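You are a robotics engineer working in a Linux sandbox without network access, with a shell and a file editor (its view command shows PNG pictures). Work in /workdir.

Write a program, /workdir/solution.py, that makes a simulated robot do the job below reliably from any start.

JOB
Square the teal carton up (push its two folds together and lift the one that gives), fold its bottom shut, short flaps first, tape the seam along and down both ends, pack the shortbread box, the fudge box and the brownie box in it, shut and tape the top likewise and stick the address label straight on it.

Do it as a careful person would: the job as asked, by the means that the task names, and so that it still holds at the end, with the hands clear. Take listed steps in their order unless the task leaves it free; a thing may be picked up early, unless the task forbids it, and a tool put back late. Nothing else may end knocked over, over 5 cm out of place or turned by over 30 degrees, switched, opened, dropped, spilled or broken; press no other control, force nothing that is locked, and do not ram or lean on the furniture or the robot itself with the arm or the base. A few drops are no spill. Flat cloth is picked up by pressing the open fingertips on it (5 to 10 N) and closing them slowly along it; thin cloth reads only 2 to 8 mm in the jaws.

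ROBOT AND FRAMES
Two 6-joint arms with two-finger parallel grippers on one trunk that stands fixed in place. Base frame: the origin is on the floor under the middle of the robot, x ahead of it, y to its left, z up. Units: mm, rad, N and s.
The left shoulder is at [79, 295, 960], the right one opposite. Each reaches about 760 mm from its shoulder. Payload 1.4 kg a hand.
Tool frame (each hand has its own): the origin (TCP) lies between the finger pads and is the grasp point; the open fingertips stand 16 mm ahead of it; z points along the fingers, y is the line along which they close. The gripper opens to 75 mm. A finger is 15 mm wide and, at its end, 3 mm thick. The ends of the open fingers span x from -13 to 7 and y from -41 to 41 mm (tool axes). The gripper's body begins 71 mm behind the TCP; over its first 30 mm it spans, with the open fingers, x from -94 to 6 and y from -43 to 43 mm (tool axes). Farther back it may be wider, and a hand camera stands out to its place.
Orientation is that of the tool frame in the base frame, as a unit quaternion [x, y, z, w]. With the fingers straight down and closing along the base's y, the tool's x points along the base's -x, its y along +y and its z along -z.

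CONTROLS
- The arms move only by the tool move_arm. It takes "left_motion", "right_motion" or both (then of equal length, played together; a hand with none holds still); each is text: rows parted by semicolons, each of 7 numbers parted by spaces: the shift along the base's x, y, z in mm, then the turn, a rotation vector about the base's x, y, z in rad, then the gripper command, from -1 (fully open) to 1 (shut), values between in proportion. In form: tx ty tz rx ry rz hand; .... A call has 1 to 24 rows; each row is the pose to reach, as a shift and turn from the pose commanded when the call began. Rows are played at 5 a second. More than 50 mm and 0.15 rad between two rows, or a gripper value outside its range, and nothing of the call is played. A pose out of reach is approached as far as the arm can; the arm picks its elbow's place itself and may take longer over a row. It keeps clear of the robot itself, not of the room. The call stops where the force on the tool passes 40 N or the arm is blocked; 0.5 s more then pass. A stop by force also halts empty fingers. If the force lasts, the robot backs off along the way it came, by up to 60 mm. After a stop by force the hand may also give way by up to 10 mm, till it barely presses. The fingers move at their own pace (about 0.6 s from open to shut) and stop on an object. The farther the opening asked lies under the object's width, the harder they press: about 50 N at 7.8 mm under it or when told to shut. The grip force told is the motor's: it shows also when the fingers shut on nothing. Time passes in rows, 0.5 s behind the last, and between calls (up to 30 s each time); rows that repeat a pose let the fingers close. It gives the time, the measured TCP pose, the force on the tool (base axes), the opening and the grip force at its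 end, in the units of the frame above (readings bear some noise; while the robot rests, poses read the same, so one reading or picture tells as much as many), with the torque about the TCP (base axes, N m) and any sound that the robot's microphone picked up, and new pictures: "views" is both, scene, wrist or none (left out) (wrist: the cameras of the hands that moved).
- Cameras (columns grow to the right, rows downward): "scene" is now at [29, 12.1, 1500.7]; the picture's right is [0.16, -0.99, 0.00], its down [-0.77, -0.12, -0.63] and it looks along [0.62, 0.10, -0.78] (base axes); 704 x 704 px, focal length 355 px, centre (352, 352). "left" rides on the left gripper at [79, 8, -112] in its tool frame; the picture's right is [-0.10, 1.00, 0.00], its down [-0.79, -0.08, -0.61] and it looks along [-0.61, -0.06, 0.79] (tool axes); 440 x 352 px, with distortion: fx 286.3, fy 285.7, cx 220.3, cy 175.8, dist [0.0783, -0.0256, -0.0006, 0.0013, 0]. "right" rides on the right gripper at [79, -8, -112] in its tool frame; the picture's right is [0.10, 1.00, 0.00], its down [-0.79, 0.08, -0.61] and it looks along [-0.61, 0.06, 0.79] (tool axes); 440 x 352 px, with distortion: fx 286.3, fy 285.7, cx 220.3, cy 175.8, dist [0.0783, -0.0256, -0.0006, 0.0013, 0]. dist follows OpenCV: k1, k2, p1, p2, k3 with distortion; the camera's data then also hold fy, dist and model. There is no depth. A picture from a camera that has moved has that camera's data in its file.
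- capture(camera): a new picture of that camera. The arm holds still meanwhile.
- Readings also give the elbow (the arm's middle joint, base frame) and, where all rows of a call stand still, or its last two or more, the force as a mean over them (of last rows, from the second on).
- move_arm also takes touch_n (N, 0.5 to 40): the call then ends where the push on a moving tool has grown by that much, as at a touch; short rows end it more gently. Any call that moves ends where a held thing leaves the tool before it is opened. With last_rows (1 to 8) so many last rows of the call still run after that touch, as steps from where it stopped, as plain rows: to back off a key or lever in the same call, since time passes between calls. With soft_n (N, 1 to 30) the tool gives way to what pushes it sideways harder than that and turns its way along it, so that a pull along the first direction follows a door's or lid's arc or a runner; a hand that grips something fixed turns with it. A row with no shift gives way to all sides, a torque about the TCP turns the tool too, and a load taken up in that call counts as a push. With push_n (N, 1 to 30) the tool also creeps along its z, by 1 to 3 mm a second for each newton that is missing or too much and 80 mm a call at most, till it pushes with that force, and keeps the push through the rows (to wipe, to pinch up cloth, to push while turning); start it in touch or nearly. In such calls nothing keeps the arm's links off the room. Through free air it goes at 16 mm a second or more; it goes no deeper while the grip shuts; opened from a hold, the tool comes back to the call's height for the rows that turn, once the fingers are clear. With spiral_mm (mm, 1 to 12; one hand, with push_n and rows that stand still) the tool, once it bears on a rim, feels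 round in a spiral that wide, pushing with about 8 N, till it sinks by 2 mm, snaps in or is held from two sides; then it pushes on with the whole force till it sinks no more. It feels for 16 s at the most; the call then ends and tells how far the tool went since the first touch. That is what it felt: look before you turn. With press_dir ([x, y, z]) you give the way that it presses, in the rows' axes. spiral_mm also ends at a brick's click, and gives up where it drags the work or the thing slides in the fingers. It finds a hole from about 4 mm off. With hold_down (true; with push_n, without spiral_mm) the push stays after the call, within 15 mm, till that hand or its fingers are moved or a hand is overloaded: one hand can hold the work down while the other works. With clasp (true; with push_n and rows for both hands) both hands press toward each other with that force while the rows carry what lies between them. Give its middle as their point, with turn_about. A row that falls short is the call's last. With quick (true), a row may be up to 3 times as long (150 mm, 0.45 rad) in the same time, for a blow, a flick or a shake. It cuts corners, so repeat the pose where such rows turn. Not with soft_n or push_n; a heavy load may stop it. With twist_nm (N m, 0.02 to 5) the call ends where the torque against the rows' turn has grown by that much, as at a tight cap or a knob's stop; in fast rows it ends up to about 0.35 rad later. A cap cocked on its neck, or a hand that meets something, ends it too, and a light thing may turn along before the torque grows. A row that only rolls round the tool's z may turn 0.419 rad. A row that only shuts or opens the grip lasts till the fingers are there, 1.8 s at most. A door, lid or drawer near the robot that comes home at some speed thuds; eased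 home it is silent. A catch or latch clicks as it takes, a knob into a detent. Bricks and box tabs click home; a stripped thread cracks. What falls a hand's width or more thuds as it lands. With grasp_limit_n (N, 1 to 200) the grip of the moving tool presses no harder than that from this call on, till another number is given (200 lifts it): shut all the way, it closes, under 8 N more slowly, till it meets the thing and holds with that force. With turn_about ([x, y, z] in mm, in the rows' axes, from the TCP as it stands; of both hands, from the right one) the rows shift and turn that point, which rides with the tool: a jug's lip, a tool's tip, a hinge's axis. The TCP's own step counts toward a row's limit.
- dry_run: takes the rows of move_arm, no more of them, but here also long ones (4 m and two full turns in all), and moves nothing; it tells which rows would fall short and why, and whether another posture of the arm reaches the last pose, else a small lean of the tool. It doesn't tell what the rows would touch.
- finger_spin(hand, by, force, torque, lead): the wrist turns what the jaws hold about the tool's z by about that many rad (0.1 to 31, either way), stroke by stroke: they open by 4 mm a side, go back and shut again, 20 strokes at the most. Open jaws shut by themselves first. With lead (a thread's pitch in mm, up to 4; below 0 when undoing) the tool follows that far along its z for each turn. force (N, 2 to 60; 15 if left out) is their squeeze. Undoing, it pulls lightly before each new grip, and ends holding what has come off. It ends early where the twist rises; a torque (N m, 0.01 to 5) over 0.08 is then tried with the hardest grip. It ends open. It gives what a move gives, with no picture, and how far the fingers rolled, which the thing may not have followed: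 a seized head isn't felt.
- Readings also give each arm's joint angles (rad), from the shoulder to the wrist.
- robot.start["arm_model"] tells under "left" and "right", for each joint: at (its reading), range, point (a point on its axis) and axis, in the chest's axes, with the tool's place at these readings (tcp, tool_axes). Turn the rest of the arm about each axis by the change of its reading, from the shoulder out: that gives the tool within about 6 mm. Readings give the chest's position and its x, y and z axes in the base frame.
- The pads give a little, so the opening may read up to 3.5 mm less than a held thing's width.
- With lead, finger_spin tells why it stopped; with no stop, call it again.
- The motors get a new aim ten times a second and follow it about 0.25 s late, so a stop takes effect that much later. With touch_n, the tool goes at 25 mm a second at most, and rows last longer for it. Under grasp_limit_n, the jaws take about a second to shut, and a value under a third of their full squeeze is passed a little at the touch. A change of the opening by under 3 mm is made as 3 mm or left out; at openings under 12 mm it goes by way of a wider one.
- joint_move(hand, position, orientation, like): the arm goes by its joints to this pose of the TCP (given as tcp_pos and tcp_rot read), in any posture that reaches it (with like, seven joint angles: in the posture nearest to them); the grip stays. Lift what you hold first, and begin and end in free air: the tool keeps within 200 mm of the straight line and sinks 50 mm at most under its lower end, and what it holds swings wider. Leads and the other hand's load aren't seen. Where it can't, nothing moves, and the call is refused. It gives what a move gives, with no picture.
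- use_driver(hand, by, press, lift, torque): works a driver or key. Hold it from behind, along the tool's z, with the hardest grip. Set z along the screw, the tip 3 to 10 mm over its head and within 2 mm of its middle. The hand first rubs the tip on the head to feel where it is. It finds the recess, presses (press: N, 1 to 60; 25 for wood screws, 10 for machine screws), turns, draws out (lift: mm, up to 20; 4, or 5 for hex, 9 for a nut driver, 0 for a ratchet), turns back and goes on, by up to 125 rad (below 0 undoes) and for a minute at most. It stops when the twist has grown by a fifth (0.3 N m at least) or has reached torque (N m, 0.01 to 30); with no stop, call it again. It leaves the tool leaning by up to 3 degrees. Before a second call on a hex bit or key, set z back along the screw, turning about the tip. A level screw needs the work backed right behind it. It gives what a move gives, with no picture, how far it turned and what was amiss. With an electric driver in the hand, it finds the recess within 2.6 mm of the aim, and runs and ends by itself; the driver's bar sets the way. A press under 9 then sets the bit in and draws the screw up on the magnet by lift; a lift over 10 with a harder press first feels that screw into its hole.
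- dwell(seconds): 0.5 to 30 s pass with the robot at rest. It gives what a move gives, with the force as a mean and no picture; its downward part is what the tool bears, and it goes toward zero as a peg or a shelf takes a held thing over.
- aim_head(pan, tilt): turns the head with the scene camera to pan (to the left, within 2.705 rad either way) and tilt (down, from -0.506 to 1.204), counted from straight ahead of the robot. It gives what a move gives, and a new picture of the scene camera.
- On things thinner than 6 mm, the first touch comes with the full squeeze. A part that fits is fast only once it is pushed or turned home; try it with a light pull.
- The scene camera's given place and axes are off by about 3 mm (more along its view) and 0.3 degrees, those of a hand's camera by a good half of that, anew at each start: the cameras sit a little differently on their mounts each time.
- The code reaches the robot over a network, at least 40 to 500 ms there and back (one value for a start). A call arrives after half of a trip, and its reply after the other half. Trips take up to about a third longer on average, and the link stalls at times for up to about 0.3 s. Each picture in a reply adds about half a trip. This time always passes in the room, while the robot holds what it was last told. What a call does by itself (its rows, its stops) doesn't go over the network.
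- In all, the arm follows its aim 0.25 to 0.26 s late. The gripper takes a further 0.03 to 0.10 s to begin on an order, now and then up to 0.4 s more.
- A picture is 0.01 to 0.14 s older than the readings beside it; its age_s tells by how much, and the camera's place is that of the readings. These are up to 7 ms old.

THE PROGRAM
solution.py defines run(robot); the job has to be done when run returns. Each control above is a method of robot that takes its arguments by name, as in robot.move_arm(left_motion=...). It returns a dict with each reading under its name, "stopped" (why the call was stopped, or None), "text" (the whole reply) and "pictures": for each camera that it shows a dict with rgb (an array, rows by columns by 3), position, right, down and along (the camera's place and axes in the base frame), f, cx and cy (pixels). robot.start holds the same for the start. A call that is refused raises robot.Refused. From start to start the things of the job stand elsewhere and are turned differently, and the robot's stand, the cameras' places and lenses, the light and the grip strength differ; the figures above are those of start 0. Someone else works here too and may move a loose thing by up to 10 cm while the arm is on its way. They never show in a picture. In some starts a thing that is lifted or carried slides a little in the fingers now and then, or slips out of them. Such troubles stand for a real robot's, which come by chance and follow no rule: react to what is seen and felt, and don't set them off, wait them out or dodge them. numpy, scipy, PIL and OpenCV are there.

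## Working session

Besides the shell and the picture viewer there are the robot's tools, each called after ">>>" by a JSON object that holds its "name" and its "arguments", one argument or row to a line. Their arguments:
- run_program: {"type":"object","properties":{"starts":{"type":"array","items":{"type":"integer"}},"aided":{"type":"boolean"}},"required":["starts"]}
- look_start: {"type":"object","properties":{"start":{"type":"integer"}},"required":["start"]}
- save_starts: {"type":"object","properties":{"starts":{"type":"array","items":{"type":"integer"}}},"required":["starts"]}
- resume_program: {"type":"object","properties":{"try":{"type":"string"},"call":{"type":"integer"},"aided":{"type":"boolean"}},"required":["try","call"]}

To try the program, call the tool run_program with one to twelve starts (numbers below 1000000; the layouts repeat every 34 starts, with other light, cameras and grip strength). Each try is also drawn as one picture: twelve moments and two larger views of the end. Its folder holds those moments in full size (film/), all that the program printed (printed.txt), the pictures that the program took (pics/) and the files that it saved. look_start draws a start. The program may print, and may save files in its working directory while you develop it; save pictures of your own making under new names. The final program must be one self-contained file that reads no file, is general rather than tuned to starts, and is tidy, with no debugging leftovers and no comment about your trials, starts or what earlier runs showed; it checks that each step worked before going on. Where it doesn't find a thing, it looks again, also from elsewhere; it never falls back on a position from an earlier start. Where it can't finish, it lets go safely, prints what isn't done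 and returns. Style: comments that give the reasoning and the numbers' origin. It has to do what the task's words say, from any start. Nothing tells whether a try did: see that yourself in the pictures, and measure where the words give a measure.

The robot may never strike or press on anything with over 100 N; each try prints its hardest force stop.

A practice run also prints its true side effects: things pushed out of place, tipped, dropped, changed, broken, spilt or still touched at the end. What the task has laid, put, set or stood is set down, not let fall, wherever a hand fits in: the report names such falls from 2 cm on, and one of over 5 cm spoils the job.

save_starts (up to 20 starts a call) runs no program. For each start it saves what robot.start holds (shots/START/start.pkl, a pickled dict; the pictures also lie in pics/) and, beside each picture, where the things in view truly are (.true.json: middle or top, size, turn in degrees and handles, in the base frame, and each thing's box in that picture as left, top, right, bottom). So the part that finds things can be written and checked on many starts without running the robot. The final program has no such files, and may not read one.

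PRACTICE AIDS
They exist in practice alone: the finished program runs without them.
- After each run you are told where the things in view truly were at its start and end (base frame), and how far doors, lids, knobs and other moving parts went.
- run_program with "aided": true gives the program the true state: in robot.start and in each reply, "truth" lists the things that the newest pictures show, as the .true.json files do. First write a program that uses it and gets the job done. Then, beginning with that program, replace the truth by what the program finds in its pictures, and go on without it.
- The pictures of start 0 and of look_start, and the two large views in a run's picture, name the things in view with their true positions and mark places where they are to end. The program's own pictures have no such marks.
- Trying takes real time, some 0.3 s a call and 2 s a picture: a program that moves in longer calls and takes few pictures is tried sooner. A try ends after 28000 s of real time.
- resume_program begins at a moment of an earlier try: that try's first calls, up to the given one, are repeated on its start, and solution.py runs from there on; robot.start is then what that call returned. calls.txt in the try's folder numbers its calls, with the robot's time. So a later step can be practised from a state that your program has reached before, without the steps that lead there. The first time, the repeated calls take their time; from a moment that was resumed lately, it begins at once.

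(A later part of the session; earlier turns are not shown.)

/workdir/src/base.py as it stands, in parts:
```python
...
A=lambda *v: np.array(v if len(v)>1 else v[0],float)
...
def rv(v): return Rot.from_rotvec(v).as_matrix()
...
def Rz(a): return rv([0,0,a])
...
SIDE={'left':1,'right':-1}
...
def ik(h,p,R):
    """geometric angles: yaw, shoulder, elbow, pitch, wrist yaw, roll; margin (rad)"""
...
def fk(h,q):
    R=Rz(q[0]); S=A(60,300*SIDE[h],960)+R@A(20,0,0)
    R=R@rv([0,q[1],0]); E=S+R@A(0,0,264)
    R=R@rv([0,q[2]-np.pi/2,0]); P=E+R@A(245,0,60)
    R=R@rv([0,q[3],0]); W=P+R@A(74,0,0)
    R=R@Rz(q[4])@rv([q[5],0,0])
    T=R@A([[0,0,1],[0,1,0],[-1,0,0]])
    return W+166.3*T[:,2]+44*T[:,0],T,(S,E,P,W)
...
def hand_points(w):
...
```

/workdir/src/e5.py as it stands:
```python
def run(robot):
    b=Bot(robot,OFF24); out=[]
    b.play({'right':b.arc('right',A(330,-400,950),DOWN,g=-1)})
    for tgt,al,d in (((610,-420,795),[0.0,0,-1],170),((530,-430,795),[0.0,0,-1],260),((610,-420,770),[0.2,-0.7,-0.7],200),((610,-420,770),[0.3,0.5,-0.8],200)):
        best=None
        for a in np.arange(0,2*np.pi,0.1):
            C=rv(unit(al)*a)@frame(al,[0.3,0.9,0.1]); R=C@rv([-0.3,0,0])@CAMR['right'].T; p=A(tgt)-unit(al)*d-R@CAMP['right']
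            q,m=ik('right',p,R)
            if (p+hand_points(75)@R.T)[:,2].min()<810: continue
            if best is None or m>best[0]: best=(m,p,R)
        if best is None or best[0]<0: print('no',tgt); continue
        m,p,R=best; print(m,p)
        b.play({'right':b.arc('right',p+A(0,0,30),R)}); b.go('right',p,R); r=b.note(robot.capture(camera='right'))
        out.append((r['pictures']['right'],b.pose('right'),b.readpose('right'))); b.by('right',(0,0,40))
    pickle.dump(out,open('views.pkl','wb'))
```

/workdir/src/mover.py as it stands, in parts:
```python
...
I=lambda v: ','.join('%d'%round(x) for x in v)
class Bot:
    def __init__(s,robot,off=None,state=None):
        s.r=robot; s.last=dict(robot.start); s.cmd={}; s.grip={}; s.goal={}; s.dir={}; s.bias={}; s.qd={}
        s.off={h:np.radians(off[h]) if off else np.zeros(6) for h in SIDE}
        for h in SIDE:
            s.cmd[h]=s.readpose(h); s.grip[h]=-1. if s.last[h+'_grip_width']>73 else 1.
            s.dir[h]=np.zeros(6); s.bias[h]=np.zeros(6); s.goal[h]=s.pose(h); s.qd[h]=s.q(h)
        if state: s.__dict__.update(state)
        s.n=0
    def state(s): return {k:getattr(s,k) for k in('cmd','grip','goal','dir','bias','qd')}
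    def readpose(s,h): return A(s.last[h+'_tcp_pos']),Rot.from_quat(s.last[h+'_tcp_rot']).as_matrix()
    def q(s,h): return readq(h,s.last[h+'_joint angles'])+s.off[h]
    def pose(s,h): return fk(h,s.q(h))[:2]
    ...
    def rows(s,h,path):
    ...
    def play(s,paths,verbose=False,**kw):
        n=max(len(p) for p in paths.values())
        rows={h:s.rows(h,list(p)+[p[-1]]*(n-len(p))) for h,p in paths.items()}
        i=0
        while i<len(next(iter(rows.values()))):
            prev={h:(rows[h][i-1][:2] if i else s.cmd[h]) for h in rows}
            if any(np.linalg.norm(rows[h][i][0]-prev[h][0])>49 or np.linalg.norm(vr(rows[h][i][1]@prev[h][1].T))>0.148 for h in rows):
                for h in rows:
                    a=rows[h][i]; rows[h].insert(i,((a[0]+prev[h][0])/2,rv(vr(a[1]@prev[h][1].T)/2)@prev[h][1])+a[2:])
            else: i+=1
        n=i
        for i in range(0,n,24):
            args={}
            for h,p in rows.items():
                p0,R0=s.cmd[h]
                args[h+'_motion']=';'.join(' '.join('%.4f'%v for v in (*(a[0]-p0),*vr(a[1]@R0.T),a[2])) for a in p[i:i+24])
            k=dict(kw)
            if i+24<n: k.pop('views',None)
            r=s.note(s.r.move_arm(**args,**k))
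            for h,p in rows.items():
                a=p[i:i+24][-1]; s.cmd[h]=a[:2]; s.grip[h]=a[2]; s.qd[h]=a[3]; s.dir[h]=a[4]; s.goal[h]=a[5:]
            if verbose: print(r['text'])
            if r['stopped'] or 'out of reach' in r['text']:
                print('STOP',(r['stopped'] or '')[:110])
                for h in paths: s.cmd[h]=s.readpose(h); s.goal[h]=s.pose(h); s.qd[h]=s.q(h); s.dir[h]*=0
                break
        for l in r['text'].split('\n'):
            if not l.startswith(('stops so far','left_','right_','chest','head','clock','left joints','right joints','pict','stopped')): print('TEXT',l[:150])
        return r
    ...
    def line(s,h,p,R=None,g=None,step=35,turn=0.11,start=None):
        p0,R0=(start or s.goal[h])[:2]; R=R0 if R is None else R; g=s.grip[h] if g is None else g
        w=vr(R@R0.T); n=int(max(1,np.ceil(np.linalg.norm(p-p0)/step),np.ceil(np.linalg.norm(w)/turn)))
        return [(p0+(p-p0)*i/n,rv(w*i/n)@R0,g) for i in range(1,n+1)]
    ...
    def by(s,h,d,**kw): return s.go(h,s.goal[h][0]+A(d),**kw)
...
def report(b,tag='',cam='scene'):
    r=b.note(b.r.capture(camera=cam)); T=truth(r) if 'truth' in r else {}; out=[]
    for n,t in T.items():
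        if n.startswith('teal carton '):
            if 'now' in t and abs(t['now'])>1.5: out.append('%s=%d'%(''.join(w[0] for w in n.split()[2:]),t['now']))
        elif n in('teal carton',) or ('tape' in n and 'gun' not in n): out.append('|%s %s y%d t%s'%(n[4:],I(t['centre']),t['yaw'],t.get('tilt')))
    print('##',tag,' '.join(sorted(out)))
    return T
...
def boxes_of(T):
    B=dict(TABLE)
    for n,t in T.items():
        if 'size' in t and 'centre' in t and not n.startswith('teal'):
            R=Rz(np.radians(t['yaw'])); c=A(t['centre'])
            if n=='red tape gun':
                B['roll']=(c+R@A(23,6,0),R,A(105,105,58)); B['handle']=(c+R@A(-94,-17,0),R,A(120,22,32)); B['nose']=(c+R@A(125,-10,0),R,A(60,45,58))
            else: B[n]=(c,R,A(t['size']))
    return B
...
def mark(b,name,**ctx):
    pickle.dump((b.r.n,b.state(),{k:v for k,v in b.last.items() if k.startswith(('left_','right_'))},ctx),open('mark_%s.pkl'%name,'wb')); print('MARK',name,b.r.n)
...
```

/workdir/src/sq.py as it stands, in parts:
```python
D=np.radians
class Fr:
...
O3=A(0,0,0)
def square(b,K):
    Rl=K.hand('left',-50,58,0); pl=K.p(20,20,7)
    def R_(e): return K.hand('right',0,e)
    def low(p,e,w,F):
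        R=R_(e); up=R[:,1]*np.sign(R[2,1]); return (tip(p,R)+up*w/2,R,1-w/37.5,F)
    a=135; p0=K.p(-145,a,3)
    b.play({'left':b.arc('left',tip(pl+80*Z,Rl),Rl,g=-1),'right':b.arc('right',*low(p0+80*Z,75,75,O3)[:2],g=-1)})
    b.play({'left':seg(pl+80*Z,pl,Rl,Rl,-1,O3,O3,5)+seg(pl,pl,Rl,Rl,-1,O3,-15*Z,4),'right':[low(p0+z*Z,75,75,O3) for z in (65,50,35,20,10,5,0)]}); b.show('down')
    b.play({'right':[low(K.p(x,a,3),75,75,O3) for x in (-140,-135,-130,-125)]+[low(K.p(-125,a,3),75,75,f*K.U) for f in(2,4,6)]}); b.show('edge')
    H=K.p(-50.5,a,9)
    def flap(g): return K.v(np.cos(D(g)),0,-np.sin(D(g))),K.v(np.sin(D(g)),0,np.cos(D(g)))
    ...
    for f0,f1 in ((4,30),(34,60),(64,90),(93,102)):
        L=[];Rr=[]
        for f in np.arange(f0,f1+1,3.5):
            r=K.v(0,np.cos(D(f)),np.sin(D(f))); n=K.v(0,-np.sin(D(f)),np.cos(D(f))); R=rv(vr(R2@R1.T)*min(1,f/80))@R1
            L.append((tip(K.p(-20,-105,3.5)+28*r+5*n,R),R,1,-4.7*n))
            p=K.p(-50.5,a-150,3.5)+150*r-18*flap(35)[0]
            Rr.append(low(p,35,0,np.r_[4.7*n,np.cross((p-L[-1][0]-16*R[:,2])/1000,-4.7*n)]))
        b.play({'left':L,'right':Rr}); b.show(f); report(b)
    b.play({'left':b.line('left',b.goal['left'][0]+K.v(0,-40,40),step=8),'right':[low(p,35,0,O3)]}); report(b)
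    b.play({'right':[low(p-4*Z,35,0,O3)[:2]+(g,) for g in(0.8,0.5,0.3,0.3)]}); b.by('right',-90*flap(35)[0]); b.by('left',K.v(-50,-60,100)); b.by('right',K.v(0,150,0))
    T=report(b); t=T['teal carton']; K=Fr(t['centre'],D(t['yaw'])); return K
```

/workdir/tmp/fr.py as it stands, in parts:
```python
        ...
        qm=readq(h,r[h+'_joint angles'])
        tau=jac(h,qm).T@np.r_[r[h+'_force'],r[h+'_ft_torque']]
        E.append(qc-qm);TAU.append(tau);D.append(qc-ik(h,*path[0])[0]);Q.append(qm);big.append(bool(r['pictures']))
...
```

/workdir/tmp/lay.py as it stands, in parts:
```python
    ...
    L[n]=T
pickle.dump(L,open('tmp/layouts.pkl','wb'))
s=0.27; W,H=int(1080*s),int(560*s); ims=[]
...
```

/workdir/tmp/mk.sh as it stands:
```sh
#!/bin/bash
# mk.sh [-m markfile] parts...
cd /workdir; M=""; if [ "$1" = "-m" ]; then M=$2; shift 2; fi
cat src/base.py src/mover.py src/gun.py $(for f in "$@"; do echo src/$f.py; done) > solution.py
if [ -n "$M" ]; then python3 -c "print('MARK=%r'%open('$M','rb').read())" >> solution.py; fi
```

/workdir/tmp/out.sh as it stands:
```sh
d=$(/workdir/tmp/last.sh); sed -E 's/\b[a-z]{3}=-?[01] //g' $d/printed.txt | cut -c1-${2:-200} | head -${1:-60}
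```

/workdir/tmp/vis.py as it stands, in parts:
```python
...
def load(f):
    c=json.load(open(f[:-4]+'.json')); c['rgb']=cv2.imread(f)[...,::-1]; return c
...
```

```bash
cd /workdir; cat >> src/base.py <<'EOF'
FORE=A([[0,0,0,50],[-60,0,0,42],[-120,0,-5,42],[-180,0,-20,48],[-245,0,-50,58]])
PITCHL=A([[7,0,72,33],[-23,0,70,32],[0,0,45,32],[-8,0,2,33],[-50,0,30,33]])
_HP={}
def body(h,q,w):
    p,R,(S,E,P,W)=fk(h,q); R3=Rz(q[0])@rv([0,q[1]+q[2]-np.pi/2,0]); R4=R3@rv([0,q[3],0]); w=int(w/10+.5)*10
    if w not in _HP: _HP[w]=hand_points(min(w,75))
    H=_HP[w]
    return np.vstack([P+FORE[:,:3]@R3.T,W+PITCHL[:,:3]@R4.T,p+H@R.T]),np.r_[FORE[:,3],PITCHL[:,3],np.full(len(H),6.)]
from scipy.spatial.distance import cdist
def arm_gap(ql,wl,qr,wr):
    a,ra=body('left',ql,wl); b,rb=body('right',qr,wr)
    return (cdist(a,b)-ra[:,None]-rb).min()
EOF
python3 - <<'EOF'
s=open('/workdir/src/mover.py').read()
s=s.replace("""        n=i
""","""        n=i
        for i in range(n):
            st=[]
            for h in SIDE:
                a=rows[h][i] if h in rows else s.cmd[h]+(s.grip[h],)
                q,m=ik(h,*a[:2])
                if m<-0.02: raise Exception('command out of range %s row %d %s %s'%(h,i,I(a[0]),q))
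                st+=[q,37.5*(1-a[2])]
            g=arm_gap(*st)
            if g<s.warn_gap: print('GUARD row',i,'of',n,'gap',round(g)); break
""")
s=s.replace("class Bot:\n","class Bot:\n    warn_gap=10; strict=True\n")
s=s.replace("""s.dir[h]*=0
                break""","""s.dir[h]*=0
                if s.strict: raise Exception(r['stopped'] or [l for l in r['text'].split('\\n') if 'reach' in l][0])
                break""")
open('/workdir/src/mover.py','w').write(s)
EOF
cat > tmp/fake.py <<'EOF'
import sys,pickle,numpy as np,os
os.chdir('/workdir/tmp'); G={}; exec(open('../solution.py').read(),G); globals().update({k:G[k] for k in('A','rv','ik','SIDE','Rot')})
class Fake:
    class Refused(Exception): pass
    def __init__(s,n):
        s.start=pickle.load(open(f'../shots/{n}/start.pkl','rb')); s.T=list(pickle.load(open('layouts.pkl','rb'))[n].values()); s.start['truth']=s.T
        s.P={h:(A(s.start[h+'_tcp_pos']),Rot.from_quat(s.start[h+'_tcp_rot']).as_matrix(),-1) for h in SIDE}
        if not any('gun' in t['name'] for t in s.T): s.T.append({'name':'red tape gun','centre':[504,-428,769],'yaw':5,'tilt':0,'handles':[[412,-453,769]]})
    def rep(s):
        r={'stopped':None,'text':'','truth':s.T,'pictures':s.start['pictures']}
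        for h,(p,R,g) in s.P.items():
            q,_=ik(h,p,R); k=SIDE[h]
            r.update({h+'_tcp_pos':p,h+'_tcp_rot':Rot.from_matrix(R).as_quat(),h+'_force':[0,0,0],h+'_ft_torque':[0,0,0],h+'_grip_width':37.5*(1-g),h+'_joint angles':[-k*q[0],q[1],0,q[2],q[3],k*q[4]+np.pi/2,-k*q[5]]})
        return r
    def move_arm(s,**kw):
        for h in SIDE:
            if h+'_motion' in kw:
                v=A([float(x) for x in kw[h+'_motion'].split(';')[-1].split()]); p,R,g=s.P[h]; s.P[h]=(p+v[:3],rv(v[3:6])@R,v[6])
        return s.rep()
    def __getattr__(s,k): return lambda **kw:s.rep()
G['Bot'].show=lambda s,tag='',hs=0: print('.',tag,end=' '); rp=G['report']; G['report']=lambda b,*a,**k: G['truth'](b.r.capture())
f=Fake(int(sys.argv[1]) if len(sys.argv)>1 else 24)
if G['MARK']:
    st=pickle.loads(G['MARK'])[1]; f.P={h:st['cmd'][h]+(st['grip'][h],) for h in SIDE}; f.start.update(f.rep())
G['run'](f)
EOF
tmp/mk.sh sq e7; python3 tmp/fake.py; sed -i "s/Rl=K.hand('left',-50,58,0); pl=K.p(20,20,7)/Rl=K.hand('left',-70,55,0); pl=K.p(40,0,7)/" src/sq.py;  tmp/mk.sh sq e7; python3 tmp/fake.py
```

```text
TEXT 
TEXT 
. down GUARD row 5 of 7 gap 1
TEXT 
. edge GUARD row 0 of 13 gap -10
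TEXT 
. lifted GUARD row 3 of 17 gap 10
TEXT 
. grip 0.0
TEXT 
. set TEXT 
. 28.5 TEXT 
. 58.5 TEXT 
. 88.5 TEXT 
. 100.0 TEXT 
TEXT 
TEXT 
TEXT 
TEXT 
MARK sq 26
TEXT 
TEXT 
. down TEXT 
. edge TEXT 
. lifted TEXT 
. grip 0.0
TEXT 
. set TEXT 
. 28.5 TEXT 
. 58.5 TEXT 
. 88.5 TEXT 
. 100.0 TEXT 
TEXT 
TEXT 
TEXT 
TEXT 
MARK sq 26
```

```bash
cd /workdir; sed -i "s/if not l.startswith(('stops so far'/if l and not l.startswith(('stops so far'/" src/mover.py; tmp/mk.sh sq e7
```

```text
(no output)
```

>>> {"name": "run_program", "arguments": {
  "starts": [24],
  "aided": true
}}

```text
start 24: the program ran to its end; ended at 39 s after 26 calls; force stops 0; side effects: none; picture: runs/024_start24/film.png
truly, at the start (base frame, mm): teal carton middle [475.0, -55.0, 742.0], turned -90.0 degrees; shortbread box middle [335.0, 226.0, 759.0], turned 105.0 degrees; teal carton inside top [430.0, -55.0, 818.0], turned -90.0 degrees; fudge box middle [483.0, 241.0, 756.0], turned 157.0 degrees; brownie box middle [641.0, -105.0, 758.0], turned -86.0 degrees; address label middle [593.0, 195.0, 815.0], turned -90.0 degrees; teal carton back bottom flap middle [386.0, -205.0, 751.0], turned to 0.0 degrees (shut 90.0, open 0.0); teal carton front bottom flap middle [386.0, -55.0, 742.0], turned to 0.0 degrees (shut 90.0, open 0.0); teal carton left bottom flap middle [390.0, -25.0, 748.0], turned to 0.0 degrees (shut 90.0, open 0.0); teal carton back wall middle [475.0, -205.0, 751.0], turned to 178.0 degrees (shut 90.0, open 0.0); swirl lollipop middle [448.0, 408.0, 779.0], turned -90.0 degrees; peppermint stick middle [401.0, 408.0, 772.0], turned 0.0 degrees; teal carton left wall middle [475.0, -25.0, 748.0], turned to 2.0 degrees (shut 90.0, open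 0.0); teal carton back top flap middle [564.0, -205.0, 751.0], turned to 0.0 degrees (shut 90.0, open 0.0); green-dotted tree biscuit middle [555.0, 386.0, 783.0], turned 0.0 degrees; label feeder middle [631.0, 195.0, 777.0], turned -90.0 degrees
truly, at the end (base frame, mm): teal carton middle [496.0, -48.0, 742.0], turned -95.0 degrees; shortbread box middle [335.0, 226.0, 759.0], turned 105.0 degrees; teal carton inside top [451.0, -44.0, 818.0], turned -95.0 degrees; fudge box middle [483.0, 241.0, 756.0], turned 157.0 degrees; brownie box middle [654.0, -104.0, 758.0], turned -86.0 degrees; address label middle [593.0, 195.0, 815.0], turned -90.0 degrees; teal carton back bottom flap middle [403.0, -121.0, 885.0], turned to -20.0 degrees (shut 90.0, open 0.0); teal carton right bottom flap middle [399.0, -187.0, 806.0], turned to 0.0 degrees (shut 90.0, open 0.0); teal carton back wall middle [489.0, -128.0, 872.0], turned to 122.5 degrees (shut 90.0, open 0.0); teal carton left bottom flap middle [417.0, 25.0, 808.0], turned to 0.0 degrees (shut 90.0, open 0.0); teal carton right wall middle [483.0, -194.0, 806.0], turned to 57.5 degrees (shut 90.0, open 0.0); teal carton left wall middle [501.0, 18.0, 808.0], turned to 57.5 degrees (shut 90.0, open 0.0); teal carton front bottom flap middle [407.0, -41.0, 742.0], turned to 0.1 degrees (shut 90.0, open 0.0); teal carton back top flap middle [577.0, -136.0, 872.0], turned to -0.0 degrees (shut 90.0, open 0.0); teal carton left top flap middle [586.0, 11.0, 808.0], turned to 0.3 degrees (shut 90.0, open 0.0); red-dotted tree biscuit middle [555.0, 342.0, 779.0], turned 0.0 degrees
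truly, parts that move: teal carton back bottom flap turns from 90 (shut) to 0 (open) degrees: 0 at the start, -43.3 to 0.5 on the way, -20 at the end; teal carton front bottom flap turns from 90 (shut) to 0 (open) degrees: 0 at the start, 0 to 0.1 on the way, 0.1 at the end; teal carton left bottom flap turns from 90 (shut) to 0 (open) degrees: 0 at the start, 0 to 0 on the way, 0 at the end; teal carton back wall turns from 90 (shut) to 0 (open) degrees: 178 at the start, 59.6 to 178 on the way, 122.5 at the end; teal carton left wall turns from 90 (shut) to 0 (open) degrees: 2 at the start, 2 to 120.4 on the way, 57.5 at the end; teal carton back top flap turns from 90 (shut) to 0 (open) degrees: 0 at the start, 0 to 0 on the way, -0 at the end; teal carton left top flap turns from 90 (shut) to 0 (open) degrees: 0 at the start, 0 to 0.3 on the way, 0.3 at the end; teal carton front top flap turns from 90 (shut) to 0 (open) degrees: 0 at the start, 0 to 1.7 on the way, 1.1 at the end
down L 509,-55,747 e-5,0,0 F3,0,17 R 364,-191,754 e-2,-1,1 F-1,1,5
edge L 510,-54,747 e-5,1,0 F3,-1,18 R 389,-189,755 e2,1,2 F-11,-3,4
lifted L 515,-54,747 e0,1,0 F3,-1,17 R 407,-193,820 e-4,-3,-5 F3,3,-6
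##  bbf=-35 bw=178 lw=2 | carton 481,-56,742 y-86 t0
grip L 520,-54,748 e5,1,1 F0,1,17 R 425,-194,775 e11,-4,12 F2,-1,1
7.6
##  bbf=-43 bw=178 lw=2 | carton 487,-55,742 y-83 t0
set L 453,24,746 e-2,1,-1 F-2,0,6 R 416,-192,770 e6,-2,10 F2,1,5
##  bbf=-32 bw=178 lw=2 | carton 485,-55,743 y-85 t0
28.5 L 456,28,759 e1,0,-2 F0,0,2 R 418,-170,841 e7,2,15 F0,-6,-8
##  bbf=-32 bw=151 lw=28 | carton 488,-53,743 y-86 t1
58.5 L 459,40,768 e4,0,-2 F6,1,0 R 417,-115,898 e7,3,15 F-2,-7,-1
##  bbf=-30 bw=122 ftf=1 lw=57 rw=57 | carton 490,-51,743 y-86 t2
88.5 L 451,48,775 e-4,-6,3 F0,2,1 R 414,-22,924 e4,21,19 F-4,-6,4
##  bbf=-30 bw=77 lw=102 rw=102 | carton 497,-62,748 y-86 t3
100.0 L 451,49,777 e-4,-10,7 F0,1,2 R 412,12,916 e2,25,14 F-2,-9,3
##  bbf=-31 bw=59 lw=120 rw=120 | carton 497,-67,751 y-86 t5
##  bbf=-31 bw=76 lw=103 | carton 496,-61,742 y-89 t0
##  bbf=-20 bw=122 lw=57 | carton 496,-48,742 y-95 t0
MARK sq 26
```

```bash
cd /workdir; python3 - <<'EOF'
s=open('src/sq.py').read()
i=s.index("    b.play({'left':b.line('left',b.goal['left'][0]+K.v(0,-40,40)")
s=s[:i]+'''    mark(b,'swung',K=K.__dict__,p=p)
    b.r.dwell(seconds=25); report(b,'dwelt')
    b.play({'left':b.line('left',b.goal['left'][0]+K.v(0,-40,40),step=8),'right':[low(p,35,0,O3)]}); report(b)
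    b.play({'right':[low(p-4*Z,35,0,O3)[:2]+(g,) for g in(0.8,0.5,0,-0.5,-1,-1,-1)]}); report(b,'open'); b.by('right',-100*flap(35)[0],step=10); report(b,'away')
    b.r.dwell(seconds=10); report(b,'later')
    b.by('left',K.v(-50,-60,100)); b.by('right',K.v(0,150,0))
    T=report(b); t=T['teal carton']; K=Fr(t['centre'],D(t['yaw'])); return K
'''
open('src/sq.py','w').write(s)
EOF
tmp/mk.sh sq e7
```

```text
(no output)
```

>>> {"name": "run_program", "arguments": {
  "starts": [24],
  "aided": true
}}

```text
start 24: the program ran to its end; ended at 78 s after 32 calls; force stops 0; side effects: none; picture: runs/025_start24/film.png
truly, at the start (base frame, mm): teal carton middle [475.0, -55.0, 742.0], turned -90.0 degrees; shortbread box middle [335.0, 226.0, 759.0], turned 105.0 degrees; teal carton inside top [430.0, -55.0, 818.0], turned -90.0 degrees; fudge box middle [483.0, 241.0, 756.0], turned 157.0 degrees; brownie box middle [641.0, -105.0, 758.0], turned -86.0 degrees; address label middle [593.0, 195.0, 815.0], turned -90.0 degrees; teal carton back bottom flap middle [386.0, -205.0, 751.0], turned to 0.0 degrees (shut 90.0, open 0.0); teal carton front bottom flap middle [386.0, -55.0, 742.0], turned to 0.0 degrees (shut 90.0, open 0.0); teal carton left bottom flap middle [390.0, -25.0, 748.0], turned to 0.0 degrees (shut 90.0, open 0.0); teal carton back wall middle [475.0, -205.0, 751.0], turned to 178.0 degrees (shut 90.0, open 0.0); swirl lollipop middle [448.0, 408.0, 779.0], turned -90.0 degrees; peppermint stick middle [401.0, 408.0, 772.0], turned 0.0 degrees; teal carton left wall middle [475.0, -25.0, 748.0], turned to 2.0 degrees (shut 90.0, open 0.0); teal carton back top flap middle [564.0, -205.0, 751.0], turned to 0.0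 degrees (shut 90.0, open 0.0); green-dotted tree biscuit middle [555.0, 386.0, 783.0], turned 0.0 degrees; label feeder middle [631.0, 195.0, 777.0], turned -90.0 degrees
truly, at the end (base frame, mm): teal carton middle [492.0, -54.0, 742.0], turned -93.0 degrees; shortbread box middle [335.0, 226.0, 759.0], turned 105.0 degrees; teal carton inside top [448.0, -52.0, 818.0], turned -93.0 degrees; fudge box middle [483.0, 241.0, 756.0], turned 157.0 degrees; brownie box middle [650.0, -104.0, 758.0], turned -87.0 degrees; address label middle [593.0, 195.0, 815.0], turned -90.0 degrees; teal carton back bottom flap middle [403.0, -94.0, 901.0], turned to -17.8 degrees (shut 90.0, open 0.0); teal carton right bottom flap middle [401.0, -179.0, 815.0], turned to 0.0 degrees (shut 90.0, open 0.0); teal carton left bottom flap middle [412.0, 34.0, 816.0], turned to 0.0 degrees (shut 90.0, open 0.0); teal carton back wall middle [490.0, -98.0, 889.0], turned to 107.2 degrees (shut 90.0, open 0.0); teal carton left wall middle [496.0, 30.0, 816.0], turned to 72.8 degrees (shut 90.0, open 0.0); teal carton right wall middle [486.0, -183.0, 815.0], turned to 72.8 degrees (shut 90.0, open 0.0); teal carton left top flap middle [581.0, 26.0, 816.0], turned to 0.2 degrees (shut 90.0, open 0.0); teal carton front bottom flap middle [404.0, -50.0, 742.0], turned to 0.0 degrees (shut 90.0, open 0.0); swirl lollipop middle [448.0, 408.0, 779.0], turned -90.0 degrees; red-dotted tree biscuit middle [555.0, 342.0, 779.0], turned 0.0 degrees
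truly, parts that move: teal carton back bottom flap turns from 90 (shut) to 0 (open) degrees: 0 at the start, -46.9 to 0.1 on the way, -17.8 at the end; teal carton front bottom flap turns from 90 (shut) to 0 (open) degrees: 0 at the start, 0 to 0 on the way, 0 at the end; teal carton left bottom flap turns from 90 (shut) to 0 (open) degrees: 0 at the start, 0 to 0 on the way, 0 at the end; teal carton back wall turns from 90 (shut) to 0 (open) degrees: 178 at the start, 59.2 to 178 on the way, 107.2 at the end; teal carton left wall turns from 90 (shut) to 0 (open) degrees: 2 at the start, 2 to 120.8 on the way, 72.8 at the end; teal carton back top flap turns from 90 (shut) to 0 (open) degrees: 0 at the start, 0 to 0 on the way, -0 at the end; teal carton left top flap turns from 90 (shut) to 0 (open) degrees: 0 at the start, 0 to 0.3 on the way, 0.2 at the end; teal carton front top flap turns from 90 (shut) to 0 (open) degrees: 0 at the start, 0 to 1.3 on the way, 1.1 at the end
down L 509,-54,747 e-5,1,0 F2,0,15 R 364,-192,753 e-2,-2,1 F-1,1,6
edge L 510,-54,747 e-5,1,0 F2,-1,18 R 388,-190,757 e2,0,4 F-10,-4,3
lifted L 515,-54,747 e0,1,0 F1,0,17 R 406,-194,821 e-4,-4,-5 F1,2,-5
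##  bbf=-35 bw=178 lw=2 | carton 481,-56,742 y-87 t0
grip L 520,-54,748 e4,2,1 F2,1,17 R 426,-192,777 e12,-2,13 F0,0,2
3.2
##  bbf=-46 bw=178 lw=2 | carton 486,-56,742 y-85 t0
set L 452,24,745 e-3,1,-2 F-7,2,7 R 416,-193,770 e6,-3,10 F1,0,3
##  bbf=-32 bw=178 lw=2 | carton 484,-57,742 y-85 t0
28.5 L 456,28,758 e1,0,-3 F6,-1,2 R 417,-170,840 e7,2,14 F0,-5,-7
##  bbf=-32 bw=151 lw=28 | carton 488,-55,743 y-87 t1
58.5 L 459,40,767 e3,1,-3 F8,-1,-2 R 417,-114,897 e7,4,15 F-3,-7,-1
##  bbf=-30 bw=122 lw=58 rw=58 | carton 490,-53,743 y-87 t1
88.5 L 450,48,773 e-4,-6,2 F3,1,0 R 414,-21,922 e4,21,17 F-4,-8,3
##  bbf=-30 bw=77 lw=102 rw=102 | carton 495,-63,747 y-87 t3
100.0 L 450,50,775 e-5,-9,5 F3,0,1 R 411,12,915 e1,25,13 F-2,-6,1
##  bbf=-31 bw=60 lw=119 rw=119 | carton 494,-67,750 y-87 t4
MARK swung 19
## dwelt bbf=-31 bw=59 lw=120 rw=120 | carton 494,-67,751 y-87 t5
##  bbf=-32 bw=75 lw=104 rw=104 | carton 493,-64,742 y-89 t0
## open bbf=-17 bw=107 lw=72 | carton 492,-54,742 y-93 t0
## away bbf=-17 bw=107 lw=72 | carton 492,-54,742 y-93 t0
## later bbf=-17 bw=107 lw=72 | carton 492,-54,742 y-93 t0
##  bbf=-17 bw=107 lw=72 | carton 492,-54,742 y-93 t0
MARK sq 32
```

```bash
cd /workdir; ls; ls src tmp; cat src/base.py
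```

```text
pics
runs
shots
solution.py
src
start0
tmp
src:
base.py
e1.py
e2.py
e3.py
e4.py
e5.py
e6.py
e7.py
e8.py
gun.py
mover.py
sq.py

tmp:
a.png
alltruth.py
col.py
col2.py
fake.py
fr.py
g1.py
guard.pkl
k1.py
kin0.py
last.sh
lay.py
layouts.pkl
m0.png
m1.png
m2.png
mark_sq.pkl
mk.sh
mont.py
out.sh
pnp.pkl
pnp.py
pnp2.py
pnplib.py
s.png
sheet.py
t.py
vis.py
z.py
import numpy as np, cv2, pickle, time
from scipy.spatial.transform import Rotation as Rot
np.set_printoptions(precision=2,suppress=True,linewidth=170)
A=lambda *v: np.array(v if len(v)>1 else v[0],float)
X,Y,Z=np.eye(3)
def unit(v): v=np.asarray(v,float); return v/np.linalg.norm(v)
def rv(v): return Rot.from_rotvec(v).as_matrix()
def vr(R): return Rot.from_matrix(R).as_rotvec()
def Rz(a): return rv([0,0,a])
def frame(z,y=None,x=None):
    z=unit(z)
    if y is None: y=np.cross(z,x)
    y=unit(np.asarray(y,float)-np.dot(y,z)*z)
    return np.column_stack([np.cross(y,z),y,z])
DOWN=frame([0,0,-1],[0,1,0])
SIDE={'left':1,'right':-1}
LIM=A([[-2.58,3.01],[-1.535,2.059],[0.035,3.054],[-1.535,1.535],[-1.535,1.535],[-2.059,2.059]])
def ik(h,p,R):
    """geometric angles: yaw, shoulder, elbow, pitch, wrist yaw, roll; margin (rad)"""
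    W=p-166.3*R[:,2]-44*R[:,0]-A(60,300*SIDE[h],960)
    yaw=np.arctan2(W[1],W[0]); Q=Rz(-yaw); z=Q@R[:,2]; W=Q@W
    wy=np.arcsin(np.clip(z[1],-1,1)); pit=np.arctan2(-z[2],z[0])
    P=W-74*A(np.cos(pit),0,-np.sin(pit))-A(20,0,0)
    d=np.hypot(P[0],P[2]); l1,l2=264.,np.hypot(245,60)
    if d>l1+l2-1 or d<30: return None,-(1+abs(d-l1-l2)/100)
    a=np.arctan2(P[0],P[2])-np.arccos((l1*l1+d*d-l2*l2)/(2*l1*d))
    E=l1*A(np.sin(a),0,np.cos(a)); F=P-E
    f=np.arctan2(-F[2],F[0])+np.arctan2(60,245)
    el=f-a+np.pi/2; el=(el+np.pi/2)%(2*np.pi)-np.pi/2
    wp=(pit-f+np.pi)%(2*np.pi)-np.pi
    M=(Rz(yaw)@rv([0,pit,0])@Rz(wy)).T@R[:,1]
    roll=np.arctan2(M[2],M[1])
    q=A(yaw,a,el,wp,wy,roll)
    return q,min((q-LIM[:,0]).min(),(LIM[:,1]-q).min(),(l1+l2-d)/60)
def fk(h,q):
    R=Rz(q[0]); S=A(60,300*SIDE[h],960)+R@A(20,0,0)
    R=R@rv([0,q[1],0]); E=S+R@A(0,0,264)
    R=R@rv([0,q[2]-np.pi/2,0]); P=E+R@A(245,0,60)
    R=R@rv([0,q[3],0]); W=P+R@A(74,0,0)
    R=R@Rz(q[4])@rv([q[5],0,0])
    T=R@A([[0,0,1],[0,1,0],[-1,0,0]])
    return W+166.3*T[:,2]+44*T[:,0],T,(S,E,P,W)
def readq(h,j):
    s=SIDE[h]
    return A(-s*j[0],j[1],j[3],j[4],s*(j[5]-np.pi/2),-s*j[6])
CAMP={'left':A(79,8,-112),'right':A(79,-8,-112)}
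CAMR={'left':frame([-0.61,-0.06,0.79],[-0.79,-0.08,-0.61]),'right':frame([-0.61,0.06,0.79],[-0.79,0.08,-0.61])}
def hand_points(w):
    P=[]
    edge=A([[16,-8],[8,-14],[0,-20],[-11,-30],[-22,-40],[-32,-51],[-42,-62],[-48,-78],[-54,-94]])
    for z,x0 in edge:
        t=3+(16-z)*19/66
        for x in np.linspace(x0,6,2+int((6-x0)/18)):
            for s in (-1,1): P+=[(x,s*w/2,z),(x,s*(w/2+t),z)]
    for z in (-58,-82):
        for x in np.linspace(-96,6,7):
            for y in np.linspace(-43,43,6):
                if x in(-96,6) or abs(y)==43: P.append((x,y,z))
    for z in range(-100,-201,-20):
        for a in np.arange(8)*np.pi/4: P.append((-44+30*np.cos(a),30*np.sin(a),z))
    P+=[(x,0,-116) for x in (0,20,40,60)]
    P+=[(85+a,b,-118+c) for b in(-18,18) for a,c in((16,0),(-16,0),(0,16),(0,-16))]
    return A(P)
def box_dist(P,box):
    c,R,s=box; d=abs((P-c)@R)-s/2
    return np.linalg.norm(np.maximum(d,0),axis=-1)+np.minimum(d.max(-1),0)
def clearance(p,R,w,boxes,skip_tip=False):
    H=hand_points(w)
    if skip_tip: H=H[H[:,2]<-15]
    P=p+H@R.T
    return {n:round(float(box_dist(P,bx).min())) for n,bx in boxes.items()}
TABLE={'table':(A(500,0,640),np.eye(3),A(3000,3000,200))}
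FORE=A([[0,0,0,50],[-60,0,0,42],[-120,0,-5,42],[-180,0,-20,48],[-245,0,-50,58]])
PITCHL=A([[7,0,72,33],[-23,0,70,32],[0,0,45,32],[-8,0,2,33],[-50,0,30,33]])
_HP={}
def body(h,q,w):
    p,R,(S,E,P,W)=fk(h,q); R3=Rz(q[0])@rv([0,q[1]+q[2]-np.pi/2,0]); R4=R3@rv([0,q[3],0]); w=int(w/10+.5)*10
    if w not in _HP: _HP[w]=hand_points(min(w,75))
    H=_HP[w]
    return np.vstack([P+FORE[:,:3]@R3.T,W+PITCHL[:,:3]@R4.T,p+H@R.T]),np.r_[FORE[:,3],PITCHL[:,3],np.full(len(H),6.)]
from scipy.spatial.distance import cdist
def arm_gap(ql,wl,qr,wr):
    a,ra=body('left',ql,wl); b,rb=body('right',qr,wr)
    return (cdist(a,b)-ra[:,None]-rb).min()
```

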